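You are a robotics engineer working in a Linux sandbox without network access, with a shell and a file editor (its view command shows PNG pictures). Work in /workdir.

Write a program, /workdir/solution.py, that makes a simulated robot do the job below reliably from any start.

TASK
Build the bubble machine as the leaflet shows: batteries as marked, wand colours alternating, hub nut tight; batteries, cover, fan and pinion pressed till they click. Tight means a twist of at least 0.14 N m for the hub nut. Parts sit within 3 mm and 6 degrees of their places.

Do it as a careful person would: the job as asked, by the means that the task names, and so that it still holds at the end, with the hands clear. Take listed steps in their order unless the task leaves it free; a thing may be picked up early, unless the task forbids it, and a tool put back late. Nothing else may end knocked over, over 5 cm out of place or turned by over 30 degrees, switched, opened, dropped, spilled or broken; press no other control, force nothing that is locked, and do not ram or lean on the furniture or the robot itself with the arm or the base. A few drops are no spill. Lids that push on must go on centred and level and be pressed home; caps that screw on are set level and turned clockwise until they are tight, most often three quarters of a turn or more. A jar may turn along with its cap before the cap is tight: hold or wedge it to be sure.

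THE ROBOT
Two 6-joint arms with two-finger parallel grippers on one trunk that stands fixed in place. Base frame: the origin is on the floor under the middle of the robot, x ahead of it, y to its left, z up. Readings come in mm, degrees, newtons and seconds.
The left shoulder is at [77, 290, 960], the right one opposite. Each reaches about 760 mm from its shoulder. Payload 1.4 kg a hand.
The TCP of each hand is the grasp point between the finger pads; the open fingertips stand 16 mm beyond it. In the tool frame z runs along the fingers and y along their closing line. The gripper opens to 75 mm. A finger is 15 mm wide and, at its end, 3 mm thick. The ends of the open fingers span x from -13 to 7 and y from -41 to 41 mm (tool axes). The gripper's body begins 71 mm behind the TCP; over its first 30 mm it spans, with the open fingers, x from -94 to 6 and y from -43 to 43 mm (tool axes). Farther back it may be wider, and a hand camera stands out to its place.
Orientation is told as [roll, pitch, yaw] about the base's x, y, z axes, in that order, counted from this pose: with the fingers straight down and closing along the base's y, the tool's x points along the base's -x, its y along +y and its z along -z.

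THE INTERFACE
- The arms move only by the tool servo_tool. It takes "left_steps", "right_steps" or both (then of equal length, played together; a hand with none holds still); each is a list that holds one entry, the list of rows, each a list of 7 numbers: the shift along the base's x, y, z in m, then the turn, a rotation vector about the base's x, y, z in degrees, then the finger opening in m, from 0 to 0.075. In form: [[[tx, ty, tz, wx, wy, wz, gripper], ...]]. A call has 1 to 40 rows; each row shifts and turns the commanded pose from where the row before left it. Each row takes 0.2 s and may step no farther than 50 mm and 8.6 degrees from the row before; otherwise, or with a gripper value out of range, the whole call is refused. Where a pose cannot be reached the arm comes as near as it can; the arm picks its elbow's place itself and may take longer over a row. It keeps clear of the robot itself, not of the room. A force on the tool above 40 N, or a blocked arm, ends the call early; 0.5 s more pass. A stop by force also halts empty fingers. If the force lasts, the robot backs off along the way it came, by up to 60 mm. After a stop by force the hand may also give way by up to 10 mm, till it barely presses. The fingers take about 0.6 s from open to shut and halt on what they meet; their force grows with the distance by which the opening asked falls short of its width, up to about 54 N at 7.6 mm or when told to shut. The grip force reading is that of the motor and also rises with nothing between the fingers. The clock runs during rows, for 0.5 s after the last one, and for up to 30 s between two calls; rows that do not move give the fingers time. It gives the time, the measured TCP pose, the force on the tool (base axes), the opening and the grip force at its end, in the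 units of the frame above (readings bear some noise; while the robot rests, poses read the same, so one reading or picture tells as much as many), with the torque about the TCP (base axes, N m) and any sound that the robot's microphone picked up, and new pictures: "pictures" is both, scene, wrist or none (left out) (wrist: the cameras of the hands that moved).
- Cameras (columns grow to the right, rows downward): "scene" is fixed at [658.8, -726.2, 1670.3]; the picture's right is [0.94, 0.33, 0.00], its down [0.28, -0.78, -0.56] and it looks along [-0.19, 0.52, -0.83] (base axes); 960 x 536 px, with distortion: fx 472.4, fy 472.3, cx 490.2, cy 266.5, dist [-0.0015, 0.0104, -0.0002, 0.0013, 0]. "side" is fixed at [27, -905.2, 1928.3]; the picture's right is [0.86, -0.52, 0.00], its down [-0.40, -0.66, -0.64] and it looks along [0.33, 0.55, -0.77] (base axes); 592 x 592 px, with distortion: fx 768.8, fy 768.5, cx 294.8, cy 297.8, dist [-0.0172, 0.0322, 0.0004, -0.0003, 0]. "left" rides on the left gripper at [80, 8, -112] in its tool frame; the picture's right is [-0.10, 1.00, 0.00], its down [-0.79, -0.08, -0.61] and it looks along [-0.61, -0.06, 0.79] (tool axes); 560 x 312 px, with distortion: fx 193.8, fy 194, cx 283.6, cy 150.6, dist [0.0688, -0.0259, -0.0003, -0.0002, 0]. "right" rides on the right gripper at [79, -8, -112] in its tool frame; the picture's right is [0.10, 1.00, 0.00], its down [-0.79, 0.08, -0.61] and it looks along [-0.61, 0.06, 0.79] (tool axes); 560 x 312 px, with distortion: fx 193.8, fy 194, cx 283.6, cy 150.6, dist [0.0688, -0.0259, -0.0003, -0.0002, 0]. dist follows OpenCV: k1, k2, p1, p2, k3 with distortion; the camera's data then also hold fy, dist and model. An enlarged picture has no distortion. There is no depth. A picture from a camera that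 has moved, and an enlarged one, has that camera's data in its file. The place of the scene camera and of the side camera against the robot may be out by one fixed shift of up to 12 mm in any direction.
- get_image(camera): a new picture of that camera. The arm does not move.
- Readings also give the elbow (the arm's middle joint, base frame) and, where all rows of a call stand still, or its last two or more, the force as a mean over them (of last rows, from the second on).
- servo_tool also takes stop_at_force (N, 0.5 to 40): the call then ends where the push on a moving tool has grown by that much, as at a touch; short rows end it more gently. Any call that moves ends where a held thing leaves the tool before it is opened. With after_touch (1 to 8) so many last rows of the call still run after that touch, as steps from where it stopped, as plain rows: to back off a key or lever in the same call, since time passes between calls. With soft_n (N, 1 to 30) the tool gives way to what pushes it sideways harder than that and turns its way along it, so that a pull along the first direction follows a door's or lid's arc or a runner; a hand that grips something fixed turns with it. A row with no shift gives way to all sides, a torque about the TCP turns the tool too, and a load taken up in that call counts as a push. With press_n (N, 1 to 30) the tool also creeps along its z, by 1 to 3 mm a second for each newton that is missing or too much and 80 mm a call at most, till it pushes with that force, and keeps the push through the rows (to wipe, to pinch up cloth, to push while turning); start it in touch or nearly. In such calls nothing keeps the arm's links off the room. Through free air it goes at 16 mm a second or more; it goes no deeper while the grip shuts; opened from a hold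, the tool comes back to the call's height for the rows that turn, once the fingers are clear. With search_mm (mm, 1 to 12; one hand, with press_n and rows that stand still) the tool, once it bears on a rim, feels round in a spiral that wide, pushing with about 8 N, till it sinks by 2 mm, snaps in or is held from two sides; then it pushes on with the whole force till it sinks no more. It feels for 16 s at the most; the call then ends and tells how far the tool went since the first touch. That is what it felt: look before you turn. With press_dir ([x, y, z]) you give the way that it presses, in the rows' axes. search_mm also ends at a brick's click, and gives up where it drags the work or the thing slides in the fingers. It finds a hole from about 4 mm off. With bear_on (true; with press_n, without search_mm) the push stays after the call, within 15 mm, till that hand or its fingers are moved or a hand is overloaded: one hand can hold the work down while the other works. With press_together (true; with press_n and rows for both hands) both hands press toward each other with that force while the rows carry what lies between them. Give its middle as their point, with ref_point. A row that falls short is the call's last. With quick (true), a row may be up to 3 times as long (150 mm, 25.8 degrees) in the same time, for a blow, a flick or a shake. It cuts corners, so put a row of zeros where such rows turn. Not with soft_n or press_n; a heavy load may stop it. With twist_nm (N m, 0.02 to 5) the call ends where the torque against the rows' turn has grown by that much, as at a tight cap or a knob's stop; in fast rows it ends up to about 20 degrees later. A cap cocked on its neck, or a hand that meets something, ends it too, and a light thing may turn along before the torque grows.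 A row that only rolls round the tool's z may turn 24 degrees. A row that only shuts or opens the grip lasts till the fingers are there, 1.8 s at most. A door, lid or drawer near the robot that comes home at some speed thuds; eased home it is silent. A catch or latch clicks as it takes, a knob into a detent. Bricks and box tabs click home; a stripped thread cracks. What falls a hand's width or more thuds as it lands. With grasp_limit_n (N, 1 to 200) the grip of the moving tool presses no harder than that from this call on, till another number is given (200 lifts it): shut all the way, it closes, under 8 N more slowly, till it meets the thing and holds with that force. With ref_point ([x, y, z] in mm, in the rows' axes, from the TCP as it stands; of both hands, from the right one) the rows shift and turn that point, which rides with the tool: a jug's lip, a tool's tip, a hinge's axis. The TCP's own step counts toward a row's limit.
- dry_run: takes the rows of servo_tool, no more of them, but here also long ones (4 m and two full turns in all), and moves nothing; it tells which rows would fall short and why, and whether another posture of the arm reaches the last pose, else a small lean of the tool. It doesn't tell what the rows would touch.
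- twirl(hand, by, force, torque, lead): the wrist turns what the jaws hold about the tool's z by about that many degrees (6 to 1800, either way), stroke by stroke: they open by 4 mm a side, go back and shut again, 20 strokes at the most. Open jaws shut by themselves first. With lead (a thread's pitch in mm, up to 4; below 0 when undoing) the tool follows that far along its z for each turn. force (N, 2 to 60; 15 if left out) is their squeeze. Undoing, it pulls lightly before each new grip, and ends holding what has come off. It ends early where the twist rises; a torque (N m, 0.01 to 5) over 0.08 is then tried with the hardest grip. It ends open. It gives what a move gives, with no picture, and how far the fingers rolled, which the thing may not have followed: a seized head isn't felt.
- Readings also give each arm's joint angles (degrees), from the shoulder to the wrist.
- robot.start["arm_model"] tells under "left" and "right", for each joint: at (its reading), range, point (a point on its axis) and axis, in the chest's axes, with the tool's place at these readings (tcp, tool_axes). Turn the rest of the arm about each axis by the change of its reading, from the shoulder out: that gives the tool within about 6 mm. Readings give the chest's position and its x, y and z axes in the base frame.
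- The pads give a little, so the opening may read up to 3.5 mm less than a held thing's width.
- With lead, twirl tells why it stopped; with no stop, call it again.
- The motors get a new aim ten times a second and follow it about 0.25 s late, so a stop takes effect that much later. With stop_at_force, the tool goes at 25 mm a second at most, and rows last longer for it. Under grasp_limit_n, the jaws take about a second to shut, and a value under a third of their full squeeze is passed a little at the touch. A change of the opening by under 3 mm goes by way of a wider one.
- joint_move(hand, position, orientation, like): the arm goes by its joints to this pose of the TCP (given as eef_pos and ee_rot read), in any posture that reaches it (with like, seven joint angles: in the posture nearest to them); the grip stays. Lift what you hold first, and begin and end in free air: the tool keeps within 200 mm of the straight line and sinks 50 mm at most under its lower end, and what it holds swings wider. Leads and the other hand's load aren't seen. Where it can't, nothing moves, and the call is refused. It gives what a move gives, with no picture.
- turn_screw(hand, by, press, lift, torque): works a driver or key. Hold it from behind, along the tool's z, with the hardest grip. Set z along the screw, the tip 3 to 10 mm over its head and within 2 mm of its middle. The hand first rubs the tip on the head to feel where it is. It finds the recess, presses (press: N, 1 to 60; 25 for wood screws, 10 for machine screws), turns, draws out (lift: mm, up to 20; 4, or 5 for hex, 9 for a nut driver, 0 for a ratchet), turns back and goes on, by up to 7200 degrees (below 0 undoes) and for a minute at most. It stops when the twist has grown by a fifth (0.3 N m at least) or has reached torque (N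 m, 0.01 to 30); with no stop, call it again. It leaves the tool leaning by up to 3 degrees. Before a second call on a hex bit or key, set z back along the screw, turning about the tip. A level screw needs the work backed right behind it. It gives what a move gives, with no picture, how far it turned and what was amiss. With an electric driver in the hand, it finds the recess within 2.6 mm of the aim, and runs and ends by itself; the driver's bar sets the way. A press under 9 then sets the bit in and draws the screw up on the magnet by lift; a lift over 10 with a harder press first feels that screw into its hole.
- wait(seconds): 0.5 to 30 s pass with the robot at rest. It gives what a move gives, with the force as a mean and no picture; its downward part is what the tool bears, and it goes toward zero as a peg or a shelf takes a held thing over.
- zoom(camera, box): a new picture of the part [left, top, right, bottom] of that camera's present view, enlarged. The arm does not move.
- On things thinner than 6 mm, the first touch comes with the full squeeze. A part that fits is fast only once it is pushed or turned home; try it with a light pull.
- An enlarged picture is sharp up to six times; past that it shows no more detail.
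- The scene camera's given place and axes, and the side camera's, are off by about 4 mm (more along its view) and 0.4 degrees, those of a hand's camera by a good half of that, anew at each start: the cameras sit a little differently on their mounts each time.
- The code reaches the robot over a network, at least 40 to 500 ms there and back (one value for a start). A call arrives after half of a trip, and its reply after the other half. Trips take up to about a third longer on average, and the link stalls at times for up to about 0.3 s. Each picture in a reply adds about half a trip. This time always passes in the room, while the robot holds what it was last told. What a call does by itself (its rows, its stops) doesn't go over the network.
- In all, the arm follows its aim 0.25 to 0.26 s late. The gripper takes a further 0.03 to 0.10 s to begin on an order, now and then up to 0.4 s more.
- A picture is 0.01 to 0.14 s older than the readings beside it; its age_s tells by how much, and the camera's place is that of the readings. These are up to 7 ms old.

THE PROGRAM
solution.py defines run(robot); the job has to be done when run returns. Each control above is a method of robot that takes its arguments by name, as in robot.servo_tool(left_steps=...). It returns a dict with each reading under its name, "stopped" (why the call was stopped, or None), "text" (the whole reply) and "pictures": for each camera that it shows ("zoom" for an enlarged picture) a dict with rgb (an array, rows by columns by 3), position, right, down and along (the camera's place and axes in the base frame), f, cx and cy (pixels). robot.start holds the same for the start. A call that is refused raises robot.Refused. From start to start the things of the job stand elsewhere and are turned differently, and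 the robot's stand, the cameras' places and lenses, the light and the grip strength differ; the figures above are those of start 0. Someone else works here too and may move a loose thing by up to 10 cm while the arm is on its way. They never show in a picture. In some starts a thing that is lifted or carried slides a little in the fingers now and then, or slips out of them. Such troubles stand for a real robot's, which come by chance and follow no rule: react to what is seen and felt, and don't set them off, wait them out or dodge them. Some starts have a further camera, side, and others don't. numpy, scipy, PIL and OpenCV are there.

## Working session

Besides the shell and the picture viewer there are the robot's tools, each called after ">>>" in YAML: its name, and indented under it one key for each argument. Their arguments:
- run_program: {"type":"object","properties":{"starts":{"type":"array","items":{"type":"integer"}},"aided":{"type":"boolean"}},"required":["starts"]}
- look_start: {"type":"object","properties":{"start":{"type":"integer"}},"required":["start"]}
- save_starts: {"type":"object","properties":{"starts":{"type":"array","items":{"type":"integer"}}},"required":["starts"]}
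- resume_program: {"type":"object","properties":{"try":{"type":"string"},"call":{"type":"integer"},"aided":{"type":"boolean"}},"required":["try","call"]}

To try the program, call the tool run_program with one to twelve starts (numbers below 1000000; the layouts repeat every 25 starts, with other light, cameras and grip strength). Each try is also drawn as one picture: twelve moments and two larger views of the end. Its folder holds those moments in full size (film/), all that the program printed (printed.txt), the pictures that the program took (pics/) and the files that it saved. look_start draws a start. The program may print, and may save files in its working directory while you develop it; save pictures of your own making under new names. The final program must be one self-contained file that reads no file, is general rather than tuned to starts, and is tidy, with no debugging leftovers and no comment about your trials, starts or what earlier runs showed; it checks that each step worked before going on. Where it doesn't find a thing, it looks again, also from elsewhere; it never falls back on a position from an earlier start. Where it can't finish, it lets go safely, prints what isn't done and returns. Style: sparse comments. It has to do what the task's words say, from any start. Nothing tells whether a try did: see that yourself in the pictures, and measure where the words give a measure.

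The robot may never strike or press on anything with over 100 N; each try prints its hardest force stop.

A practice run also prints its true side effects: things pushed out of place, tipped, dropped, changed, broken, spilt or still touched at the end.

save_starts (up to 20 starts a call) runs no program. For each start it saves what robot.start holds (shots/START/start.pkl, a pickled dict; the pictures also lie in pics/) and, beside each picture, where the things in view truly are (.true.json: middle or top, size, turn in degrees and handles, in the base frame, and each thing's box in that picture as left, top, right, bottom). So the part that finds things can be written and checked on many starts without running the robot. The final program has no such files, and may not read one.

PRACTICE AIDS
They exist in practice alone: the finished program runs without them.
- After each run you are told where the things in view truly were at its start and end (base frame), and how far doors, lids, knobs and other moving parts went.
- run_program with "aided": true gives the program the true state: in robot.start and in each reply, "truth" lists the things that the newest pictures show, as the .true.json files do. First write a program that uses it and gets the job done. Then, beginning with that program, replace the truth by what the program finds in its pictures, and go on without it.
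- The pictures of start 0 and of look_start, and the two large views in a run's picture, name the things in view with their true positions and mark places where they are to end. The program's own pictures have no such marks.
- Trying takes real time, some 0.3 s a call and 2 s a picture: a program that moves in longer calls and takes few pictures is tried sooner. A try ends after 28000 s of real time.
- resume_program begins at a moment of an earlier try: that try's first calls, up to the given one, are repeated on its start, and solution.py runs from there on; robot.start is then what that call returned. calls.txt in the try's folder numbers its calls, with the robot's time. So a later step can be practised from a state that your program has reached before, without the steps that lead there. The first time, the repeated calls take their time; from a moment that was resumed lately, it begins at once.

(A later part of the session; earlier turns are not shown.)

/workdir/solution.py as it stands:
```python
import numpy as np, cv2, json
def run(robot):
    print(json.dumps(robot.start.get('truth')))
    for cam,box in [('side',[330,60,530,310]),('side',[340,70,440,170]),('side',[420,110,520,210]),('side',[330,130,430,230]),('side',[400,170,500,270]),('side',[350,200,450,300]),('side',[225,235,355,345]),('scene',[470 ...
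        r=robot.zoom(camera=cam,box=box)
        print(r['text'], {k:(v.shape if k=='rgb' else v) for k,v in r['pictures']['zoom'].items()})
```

View /workdir/tmp/leaf.png

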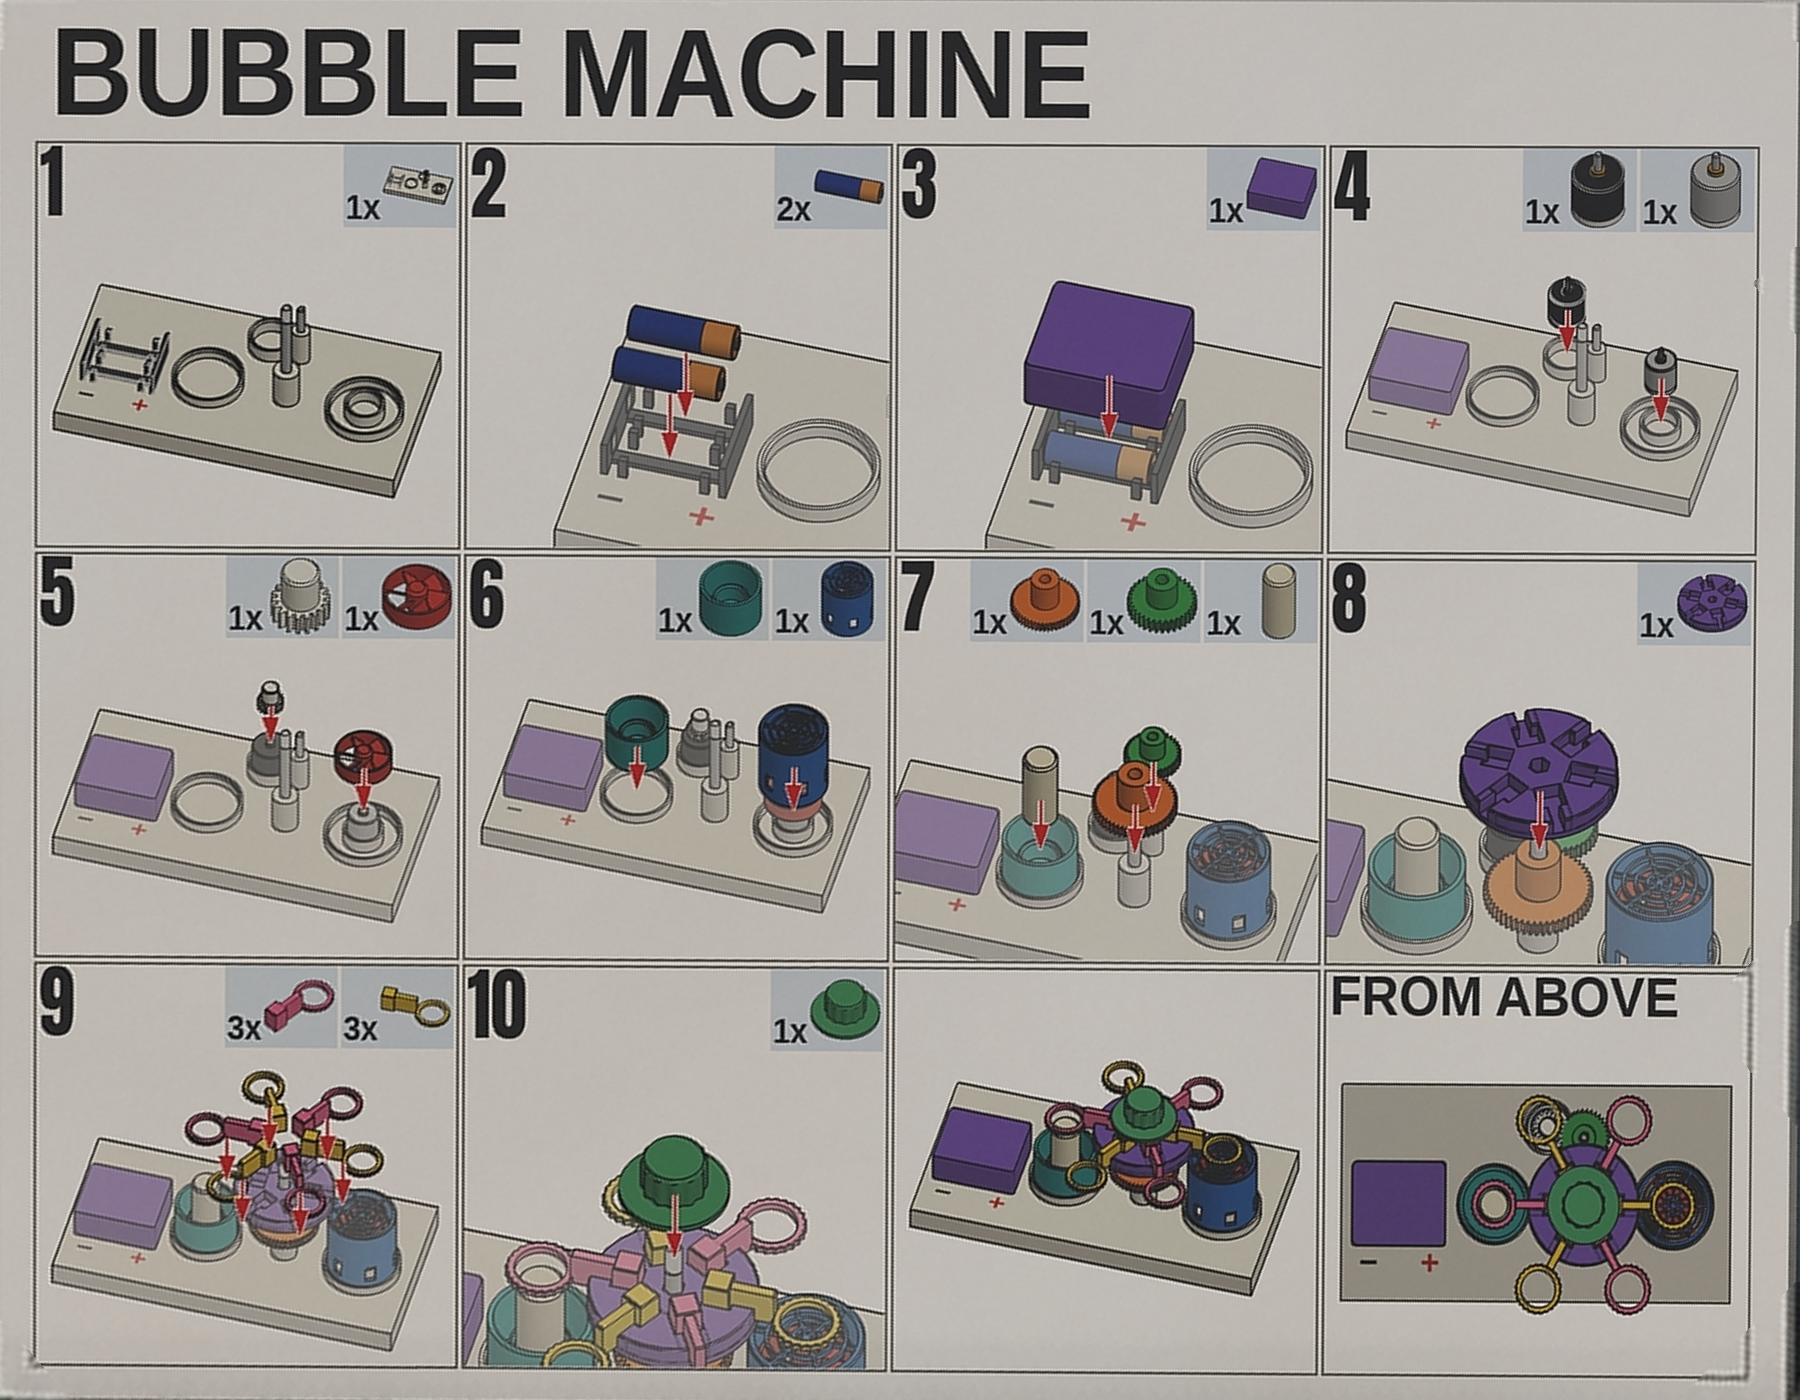

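```bash
cd /workdir; cat > tmp/sheet.py <<'E'
import cv2, json, numpy as np, pickle
ims=[]
for i in range(20):
    s=pickle.load(open(f'shots/{i}/start.pkl','rb'))
    p=s['pictures']
    t=json.load(open(f'shots/{i}/pics/000_scene.true.json'))['things']
    print(i,list(p),np.round(p['scene']['position']),np.round(p['scene']['along'],2),p['scene']['f'],p['scene']['rgb'].shape,np.round(p['side']['position']) if 'side' in p else None,p['left']['f'],p['left']['rgb'].shape,s['chest position'],s['left_eef_pos'],s['right_eef_pos'],len(t),min(x['foot_top_z'][0] for x in t if x['name']!='battery'))
    ims.append(cv2.resize(p['scene']['rgb'][:,:,::-1],(480,268),interpolation=cv2.INTER_AREA))
cv2.imwrite('tmp/sheet.png',np.vstack([np.hstack(ims[i*4:i*4+4]) for i in range(5)]))
names={}
for i in range(20):
    seen={}
    for c in ['scene','side','left','right']:
        for x in json.load(open(f'shots/{i}/pics/000_{c}.true.json'))['things']:
            seen[(x['name'],tuple(x['centre']))]=x
    for (n,c),x in seen.items(): names.setdefault(n,[]).append(x)
for n,l in names.items():
    c=np.array([x['centre'] for x in l])
    print(n,len(l),c.min(0),c.max(0),set(tuple(x['size']) for x in l),set(x['tilt'] for x in l))
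E
python3 tmp/sheet.py
```

```text
0 ['scene', 'right', 'left', 'side'] [ 659. -726. 1670.] [-0.19  0.52 -0.83] 472.4 (536, 960, 3) [  27. -905. 1928.] 193.8 (312, 560, 3) [0.0, 0.1, 960.0] [310.6, 118.8, 986.8] [257.9, -467.7, 960.4] 16 740.0
1 ['scene', 'right', 'left', 'side'] [ 913.  402. 1584.] [-0.5  -0.44 -0.75] 545.2 (536, 960, 3) [ 144. -474. 1848.] 193.8 (312, 560, 3) [-0.1, 0.2, 960.0] [297.3, 151.1, 1022.4] [283.9, -436.7, 960.8] 16 740.0
2 ['scene', 'right', 'left', 'side'] [1049.  -66. 1709.] [-0.56 -0.   -0.83] 674.2 (536, 960, 3) [ 286.  183. 1854.] 193.8 (312, 560, 3) [-0.2, 0.0, 960.1] [323.4, 225.9, 992.3] [291.8, -423.0, 961.1] 16 740.0
3 ['scene', 'right', 'left', 'side'] [1197.  462. 1915.] [-0.56 -0.35 -0.75] 725.5 (536, 960, 3) [ 111. -272. 1885.] 193.8 (312, 560, 3) [-0.1, -0.0, 960.1] [317.6, 99.7, 963.0] [352.2, -176.3, 962.6] 16 740.0
4 ['scene', 'right', 'left', 'side'] [ 928.  418. 1531.] [-0.5  -0.54 -0.68] 640.3 (536, 960, 3) [ 248. -221. 1926.] 193.8 (312, 560, 3) [-0.0, -0.1, 960.0] [270.2, 44.4, 962.8] [319.3, -239.0, 1029.3] 16 740.0
5 ['scene', 'right', 'left', 'side'] [ 715. -745. 1712.] [-0.22  0.47 -0.85] 470.0 (536, 960, 3) [ 241. -278. 1919.] 193.8 (312, 560, 3) [-0.2, -0.2, 959.9] [257.3, 97.5, 1015.9] [250.0, -484.2, 961.2] 16 740.0
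6 ['scene', 'right', 'left', 'side'] [  375. -1222.  1632.] [ 0.15  0.79 -0.59] 725.5 (536, 960, 3) [ 342. -281. 1907.] 193.8 (312, 560, 3) [0.1, -0.0, 960.1] [322.8, 225.8, 984.3] [284.4, -426.7, 959.9] 16 740.0
7 ['scene', 'right', 'left', 'side'] [ 532. -935. 1575.] [-0.18  0.65 -0.74] 618.9 (536, 960, 3) [ 120. -405. 2246.] 193.8 (312, 560, 3) [-0.1, 0.1, 959.9] [318.2, 99.3, 962.9] [296.0, -153.3, 1009.6] 16 740.0
8 ['scene', 'right', 'left', 'side'] [ 830.  674. 1466.] [-0.36 -0.66 -0.66] 543.9 (536, 960, 3) [ 195.   60. 1900.] 193.8 (312, 560, 3) [-0.0, 0.1, 960.1] [282.7, 429.1, 961.0] [363.5, -247.3, 962.6] 16 740.0
9 ['scene', 'right', 'left', 'side'] [1082.  368. 1552.] [-0.59 -0.42 -0.69] 702.5 (536, 960, 3) [  46. -278. 1862.] 193.8 (312, 560, 3) [-0.1, 0.1, 960.1] [308.6, 126.3, 963.4] [260.8, -469.3, 982.1] 16 740.0
10 ['scene', 'right', 'left', 'side'] [1033.  270. 1558.] [-0.57 -0.41 -0.72] 600.6 (536, 960, 3) [ 220.  190. 1845.] 193.8 (312, 560, 3) [-0.1, -0.2, 960.0] [265.0, 64.6, 962.7] [352.3, -227.8, 963.0] 16 740.0
11 ['scene', 'right', 'left', 'side'] [ 955.  441. 1617.] [-0.51 -0.41 -0.75] 481.5 (536, 960, 3) [  -4.  232. 2245.] 193.8 (312, 560, 3) [0.0, -0.1, 960.0] [265.6, 65.4, 990.5] [291.8, -160.8, 1024.6] 16 740.0
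12 ['scene', 'right', 'left', 'side'] [ 201. -872. 1498.] [ 0.32  0.68 -0.66] 502.5 (536, 960, 3) [ 607. -104. 1918.] 193.8 (312, 560, 3) [-0.2, 0.1, 960.1] [286.4, 171.2, 1026.5] [259.3, -82.5, 991.5] 16 740.0
13 ['scene', 'right', 'left', 'side'] [1011.  399. 1698.] [-0.48 -0.36 -0.8 ] 559.0 (536, 960, 3) [ 263.  -59. 1915.] 193.8 (312, 560, 3) [-0.1, 0.2, 960.1] [280.4, 435.6, 960.2] [343.1, -193.5, 962.2] 16 740.0
14 ['scene', 'right', 'left', 'side'] [ 994.  484. 1479.] [-0.62 -0.45 -0.64] 684.8 (536, 960, 3) [ 261. -248. 1904.] 193.8 (312, 560, 3) [0.1, 0.0, 960.0] [274.3, 447.4, 1013.5] [300.2, -145.7, 962.7] 16 740.0
15 ['scene', 'right', 'left', 'side'] [ 948.  480. 1591.] [-0.47 -0.4  -0.79] 527.3 (536, 960, 3) [ 185.   31. 1866.] 193.8 (312, 560, 3) [-0.0, -0.0, 960.1] [314.9, 236.5, 995.3] [293.4, -411.8, 960.0] 16 740.0
16 ['scene', 'right', 'left', 'side'] [ -14. -896. 1456.] [ 0.39  0.65 -0.65] 687.6 (536, 960, 3) [  80. -589. 2147.] 193.8 (312, 560, 3) [0.0, 0.0, 959.9] [322.1, 84.2, 963.5] [332.3, -213.2, 962.4] 16 740.0
17 ['scene', 'right', 'left', 'side'] [   61. -1168.  1608.] [ 0.36  0.73 -0.58] 713.9 (536, 960, 3) [ 107.  -48. 2212.] 193.8 (312, 560, 3) [0.2, 0.1, 960.1] [283.7, 427.3, 960.3] [346.3, -187.8, 962.4] 16 740.0
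18 ['scene', 'right', 'left', 'side'] [ 273. -795. 1638.] [ 0.19  0.59 -0.79] 515.4 (536, 960, 3) [ 727.   42. 1925.] 193.8 (312, 560, 3) [-0.0, 0.1, 960.0] [315.1, 107.2, 962.6] [251.8, -479.6, 960.0] 16 740.0
19 ['scene', 'right', 'left', 'side'] [ 654.  555. 1616.] [-0.24 -0.58 -0.78] 582.0 (536, 960, 3) [ 202. -318. 1896.] 193.8 (312, 560, 3) [-0.0, -0.0, 959.9] [309.0, 123.3, 962.7] [255.8, -471.9, 961.3] 16 740.0
fan motor 20 [ 279. -102.  757.] [697. 410. 757.] {(24.0, 24.0, 34.0)} {0}
gear motor 20 [ 261. -243.  758.] [656. 407. 758.] {(28.0, 28.0, 36.0)} {0}
fan duct 20 [294. -92. 765.] [698. 471. 765.] {(53.0, 53.0, 50.0)} {0}
small gear 20 [297. -14. 749.] [722. 502. 749.] {(33.0, 33.0, 18.0)} {0}
large gear 20 [350.  47. 753.] [686. 437. 753.] {(51.0, 51.0, 26.0)} {0}
wick holder 20 [ 354. -521.  755.] [ 673. -118.  755.] {(48.0, 48.0, 30.0)} {0}
foam wick 20 [ 295. -603.  763.] [717. -85. 763.] {(22.0, 22.0, 46.0)} {0}
wand hub 20 [ 458. -648.  745.] [ 774. -135.  745.] {(77.0, 78.0, 10.0)} {0}
yellow bubble wand 60 [ 276. -603.  748.] [768.  52. 748.] {(62.0, 32.0, 16.0)} {0}
pink bubble wand 60 [ 260. -652.  748.] [710. -22. 748.] {(62.0, 32.0, 16.0)} {0}
battery 40 [296. -55. 747.] [603. 220. 747.] {(50.0, 14.0, 14.0)} {27}
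```

View /workdir/tmp/sheet.png

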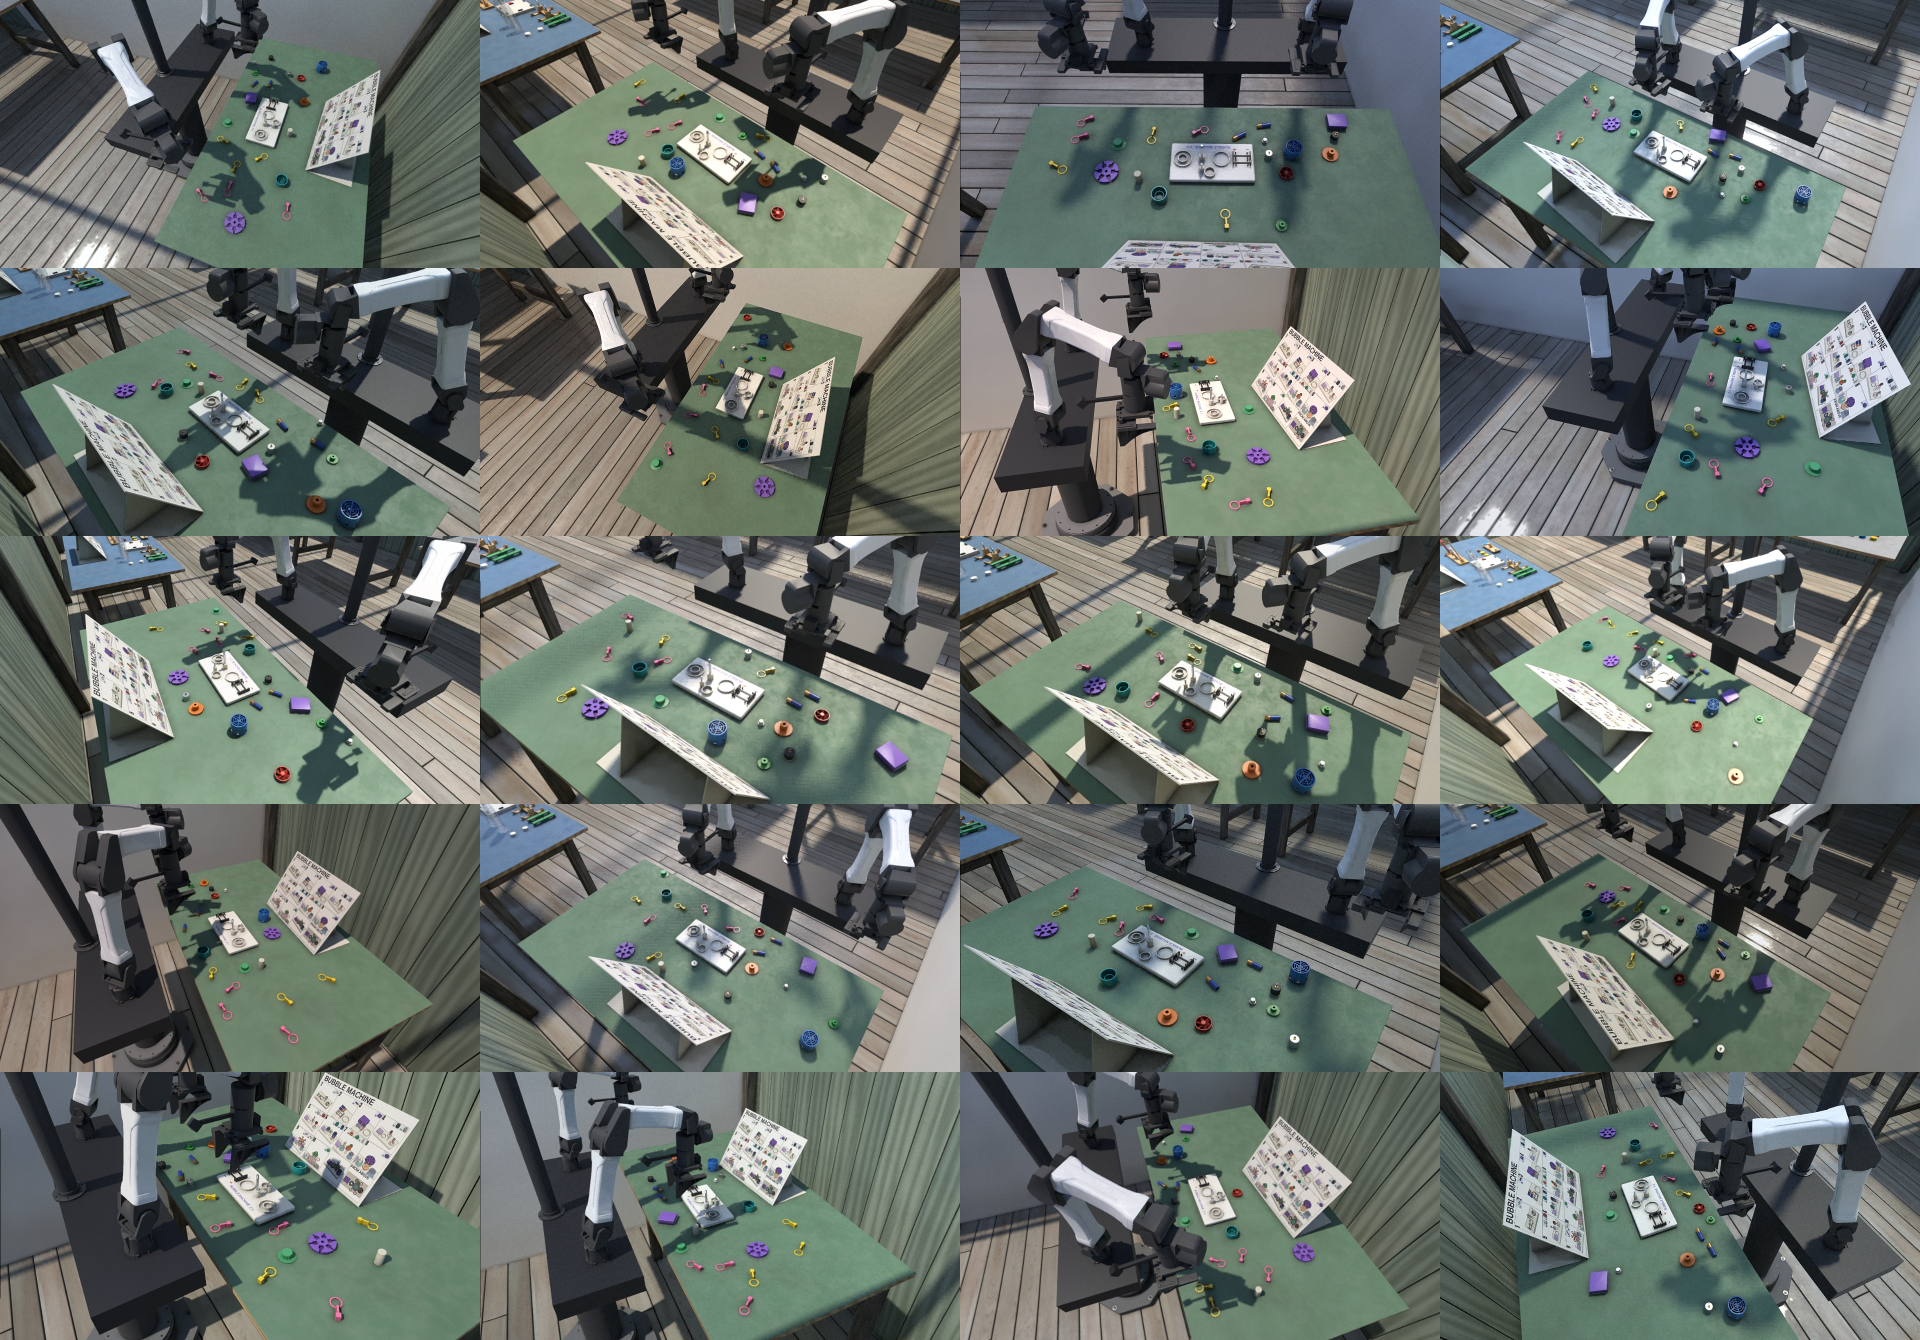

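```bash
cd /workdir; mkdir -p exp; cat > exp/base.py <<'E'
import numpy as np, cv2, json, pickle, time
from scipy.spatial.transform import Rotation as Rot
R0=np.diag([-1.,1,-1])
def rpy2R(e): return Rot.from_euler('xyz',e,degrees=True).as_matrix()@R0
def R2rpy(R): return Rot.from_matrix(R@R0).as_euler('xyz',degrees=True)
class Bot:
    def __init__(s,robot):
        s.r=robot; s.st=dict(robot.start); s.log=[]; s.n=0
        s.cmd={h:s.pose(h) for h in ('left','right')}; s.g={'left':75.,'right':75.}
    def pose(s,h): return np.array(s.st[h+'_eef_pos'],float),rpy2R(s.st[h+'_ee_rot'])
    def call(s,name,tag='',**k):
        t=time.time()
        r=getattr(s.r,name)(**k); s.n+=1
        s.st.update({a:b for a,b in r.items() if a!='pictures'})
        e={a:b for a,b in r.items() if a!='pictures'}
        e['pictures']={c:{a:b for a,b in p.items() if a!='rgb'} for c,p in (r.get('pictures') or {}).items()}
        s.log.append(dict(n=s.n,name=name,tag=tag,args=k,reply=e,cmd={h:(v[0].copy(),v[1].copy()) for h,v in s.cmd.items()},st={a:b for a,b in s.st.items() if a not in('pictures','text','truth')},wall=time.time()-t))
        return r
    def save(s): pickle.dump(s.log,open('log.pkl','wb'))
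    def go(s,h,p=None,R=None,g=None,step=30,still=1,tag='',**k):
        p0,Ra=s.cmd[h]; p=p0 if p is None else np.array(p,float); R=Ra if R is None else R
        if g is not None: s.g[h]=g
        w=Rot.from_matrix(R@Ra.T).as_rotvec(degrees=True)
        n=max(1,int(np.ceil(np.linalg.norm(p-p0)/step)),int(np.ceil(np.linalg.norm(w)/7)))
        rows=[[*((p-p0)/n/1000),*(w/n),s.g[h]/1000]]*n+[[0,0,0,0,0,0,s.g[h]/1000]]*still
        s.cmd[h]=(p,R)
        for i in range(0,len(rows),40):
            r=s.call('servo_tool',tag=tag,**{h+'_steps':[[list(map(float,x)) for x in rows[i:i+40]]]},**k)
        return r
    def show(s,h,tag=''):
        p,R=s.pose(h); c,Rc=s.cmd[h]
        print(s.n,tag,'t',s.st['t'],'cmd',np.round(c,1),'err',np.round(p-c,1),np.round(Rot.from_matrix(R@Rc.T).as_rotvec(degrees=True),1),'F',s.st[h+'_ft_force'],'M',s.st[h+'_moment'],'w',s.st[h+'_width'],s.st[h+'_grip_force'],s.st['stopped'])
def proj(c,P):
    R=np.array([c['right'],c['down'],c['along']]); X=(np.atleast_2d(P)-c['position'])@R.T
    K=np.array([[c['f'],0,c['cx']],[0,c.get('fy',c['f']),c['cy']],[0,0,1.]])
    return cv2.projectPoints(X.astype(float),np.zeros(3),np.zeros(3),K,np.array(c.get('dist',np.zeros(5)),float))[0][:,0]
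def backp(c,uv,z):
    R=np.array([c['right'],c['down'],c['along']])
    K=np.array([[c['f'],0,c['cx']],[0,c.get('fy',c['f']),c['cy']],[0,0,1.]])
    n=cv2.undistortPoints(np.array(uv,float).reshape(-1,1,2),K,np.array(c.get('dist',np.zeros(5)),float))[:,0]
    d=np.c_[n,np.ones(len(n))]@R; o=np.array(c['position'])
    return o+d*((z-o[2])/d[:,2])[:,None]
E
python3 -c "
exec(open('exp/base.py').read())
c=json.load(open('runs/002_start0/pics/008_zoom.json'))
print(backp(c,[[412,47],[652,105],[520,512],[251,430]],755))
print(backp(c,[[466,200],[538,280],[394,390],[500,110],[431,300],[512,325]],760))
print(backp(c,[[85,287],[305,50]],745))
c=json.load(open('runs/002_start0/pics/000_side.json'))
print(backp(c,[[239,172],[117,209]],747))
"
cat > exp/e1.py <<'E'
def run(robot):
    b=Bot(robot); h='left'
    try:
        R=rpy2R([0,0,0])
        r=b.go(h,[400,100,920],R); b.show(h); print(r['text']); print(r.keys())
        b.go(h,still=0); b.show(h,'still')
        b.go(h,still=0); b.show(h,'still')
        r=b.call('wait',seconds=2); b.show(h,'wait'); print(r['text'])
        for ax in range(3):
            for sg in (1,-1,1):
                for i in range(8):
                    d=np.zeros(3); d[ax]=sg*1.5
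                    b.go(h,b.cmd[h][0]+d,still=0); b.show(h,'ax%d'%ax)
        b.go(h,[490,40,880]); b.show(h)
        r=b.call('get_image',camera='left'); print(r['text'],r.keys())
        b.call('zoom',camera='left',box=[140,0,420,156])
        b.go(h,g=20,still=3); b.show(h)
        b.call('get_image',camera='left')
        b.call('zoom',camera='left',box=[140,60,420,216])
        c=robot.start['pictures']['scene']; u=proj(c,b.pose(h)[0]+[0,0,30])[0]
        b.call('zoom',camera='scene',box=[int(u[0]-80),int(u[1]-45),int(u[0]+80),int(u[1]+45)])
        c=robot.start['pictures']['side']; u=proj(c,b.pose(h)[0]+[0,0,30])[0]
        b.call('zoom',camera='side',box=[int(u[0]-50),int(u[1]-50),int(u[0]+50),int(u[1]+50)])
    finally: b.save()
E
cat exp/base.py exp/e1.py > solution.py
```

```text
[[ 466.22208841   92.62950579  755.        ]
 [ 601.8461558    95.72473475  755.        ]
 [ 602.96988375 -175.91674859  755.        ]
 [ 465.78274415 -174.92990276  755.        ]]
[[ 525.64116953   -5.28925086  760.        ]
 [ 575.05211719  -43.12253895  760.        ]
 [ 525.73830694 -132.22523373  760.        ]
 [ 525.53725569   60.38272335  760.        ]
 [ 527.08178588  -73.47649081  760.        ]
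 [ 570.1322934   -74.76900397  760.        ]]
[[ 353.16994171 -114.60396403  745.        ]
 [ 408.23176866   79.42981341  745.        ]]
[[617.33591461 327.66992579 747.        ]
 [327.39108455 358.29881295 747.        ]]
```

>>> run_program:
  starts: [0]
  aided: true

```text
start 0: the program ran to its end; ended at 97 s after 84 calls; force stops 0; side effects: none; picture: runs/003_start0/film.png
truly, at the start (base frame, mm): fan motor middle [538.0, 308.0, 757.0], turned 26.0 degrees; gear motor middle [400.0, 407.0, 758.0], turned -33.0 degrees; fan duct middle [698.0, 410.0, 765.0], turned 31.0 degrees; small gear middle [353.0, 261.0, 749.0], turned -116.0 degrees; large gear middle [658.0, 140.0, 753.0], turned 170.0 degrees; wick holder middle [657.0, -325.0, 755.0], turned -137.0 degrees; foam wick middle [632.0, -85.0, 763.0], turned -7.0 degrees; wand hub middle [535.0, -542.0, 745.0], turned 106.0 degrees; yellow bubble wand middle [352.0, -217.0, 748.0], turned 166.0 degrees; pink bubble wand middle [464.0, -425.0, 748.0], turned -90.0 degrees; yellow bubble wand middle [546.0, -245.0, 748.0], turned 48.0 degrees; pink bubble wand middle [373.0, -486.0, 748.0], turned -25.0 degrees; yellow bubble wand middle [454.0, -323.0, 748.0], turned 82.0 degrees; pink bubble wand middle [710.0, -434.0, 748.0], turned -80.0 degrees; battery middle [455.0, 203.0, 747.0], turned -90.0 degrees; battery middle [373.0, 176.0, 747.0], turned -111.0 degrees
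truly, at the end (base frame, mm): fan motor middle [538.0, 308.0, 757.0], turned 26.0 degrees; gear motor middle [400.0, 407.0, 758.0], turned -33.0 degrees; fan duct middle [698.0, 410.0, 765.0], turned 31.0 degrees; small gear middle [353.0, 261.0, 749.0], turned -116.0 degrees; large gear middle [658.0, 140.0, 753.0], turned 170.0 degrees; wick holder middle [657.0, -325.0, 755.0], turned -137.0 degrees; foam wick middle [632.0, -85.0, 763.0], turned -7.0 degrees; wand hub middle [535.0, -542.0, 745.0], turned 106.0 degrees; yellow bubble wand middle [352.0, -217.0, 748.0], turned 166.0 degrees; pink bubble wand middle [464.0, -425.0, 748.0], turned -90.0 degrees; yellow bubble wand middle [546.0, -245.0, 748.0], turned 48.0 degrees; pink bubble wand middle [373.0, -486.0, 748.0], turned -25.0 degrees; yellow bubble wand middle [454.0, -323.0, 748.0], turned 82.0 degrees; pink bubble wand middle [710.0, -434.0, 748.0], turned -80.0 degrees; battery middle [455.0, 203.0, 747.0], turned -90.0 degrees; battery middle [373.0, 176.0, 747.0], turned -111.0 degrees
 0.8 -0.1] F [-0.3, 0.3, -0.3] M [0.02, 0.03, 0.03] w 74.9 0.1 None
61 ax2 t 72.3 cmd [412.  112.  930.5] err [-2.  -1.2 -4.6] [ 0.1  0.7 -0.1] F [0.4, -0.3, -0.5] M [-0.02, 0.02, 0.02] w 74.9 0.0 None
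62 ax2 t 73.4 cmd [412. 112. 929.] err [-0.9 -1.4 -3.7] [ 0.   0.4 -0.1] F [1.5, -0.7, 0.3] M [-0.02, 0.02, 0.02] w 74.9 0.1 None
63 ax2 t 74.6 cmd [412.  112.  927.5] err [-1.1 -1.5 -2.9] [ 0.   0.5 -0.1] F [0.9, -0.9, 0.3] M [-0.02, 0.03, 0.03] w 74.9 0.0 None
64 ax2 t 75.7 cmd [412. 112. 926.] err [-0.7 -1.7 -2.9] [ 0.   0.4 -0.1] F [1.9, -1.1, 0.4] M [-0.01, -0.02, 0.02] w 74.9 0.0 None
65 ax2 t 76.8 cmd [412.  112.  924.5] err [-1.6 -0.9 -3.8] [ 0.   0.6 -0.1] F [1.8, -1.1, 0.7] M [0.03, 0.0, 0.02] w 74.9 0.1 None
66 ax2 t 78.0 cmd [412. 112. 923.] err [-1.4 -1.1 -2.8] [ 0.   0.5 -0.1] F [1.5, 0.0, 0.0] M [0.0, 0.0, -0.01] w 74.9 0.1 None
67 ax2 t 79.1 cmd [412.  112.  921.5] err [-0.8 -1.4 -2.5] [ 0.   0.4 -0.1] F [0.9, -0.2, 0.8] M [0.01, 0.0, -0.03] w 74.9 0.1 None
68 ax2 t 80.3 cmd [412. 112. 920.] err [-1.2 -1.6 -2. ] [ 0.   0.4 -0.1] F [0.8, -0.5, -0.2] M [-0.01, 0.01, 0.04] w 74.9 0.0 None
69 ax2 t 81.4 cmd [412.  112.  921.5] err [-1.3 -1.3 -3.5] [ 0.   0.5 -0.1] F [1.3, -0.4, -0.3] M [-0.02, 0.0, 0.02] w 74.9 0.0 None
70 ax2 t 82.6 cmd [412. 112. 923.] err [-1.4 -1.2 -4.8] [ 0.   0.5 -0.1] F [-0.4, 0.6, -1.3] M [-0.03, -0.03, 0.02] w 74.9 0.0 None
71 ax2 t 83.7 cmd [412.  112.  924.5] err [-1.9 -0.5 -5.7] [ 0.1  0.6 -0.1] F [1.2, -0.8, -1.2] M [0.03, -0.03, 0.0] w 74.9 0.1 None
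72 ax2 t 84.8 cmd [412. 112. 926.] err [-2.3 -0.6 -6.9] [ 0.1  0.7 -0.1] F [-0.6, 0.6, 0.0] M [-0.04, -0.02, -0.01] w 74.9 0.1 None
73 ax2 t 86.0 cmd [412.  112.  927.5] err [-2.1 -1.  -5.7] [ 0.1  0.6 -0.2] F [0.6, -0.6, 0.3] M [0.03, 0.02, -0.01] w 74.9 0.0 None
74 ax2 t 87.1 cmd [412. 112. 929.] err [-2.3 -0.6 -6.6] [ 0.1  0.7 -0.1] F [0.2, 0.2, -0.3] M [-0.02, -0.01, 0.01] w 74.9 0.1 None
75 ax2 t 88.3 cmd [412.  112.  930.5] err [-2.3 -0.2 -6.9] [ 0.1  0.8 -0.1] F [-1.6, -0.3, -0.7] M [0.0, -0.04, 0.03] w 74.9 0.0 None
76 ax2 t 89.4 cmd [412. 112. 932.] err [-2.3 -0.4 -6.8] [ 0.1  0.7 -0.1] F [0.4, 0.1, -1.0] M [-0.04, -0.03, -0.01] w 74.9 0.0 None
77  t 91.0 cmd [490.  40. 880.] err [-31.9  30.2  23.5] [-0.5 -0.4 -0.2] F [-2.9, 0.9, -0.7] M [-0.05, 0.0, 0.02] w 74.9 0.0 None
taken dict_keys(['stopped', 'text', 'taken', 'truth', 'pictures'])
80  t 94.4 cmd [490.  40. 880.] err [-31.7  29.8  22.6] [-0.5 -0.5  0.2] F [0.9, 0.6, 0.7] M [0.0, 0.02, 0.0] w 19.8 0.0 None
```

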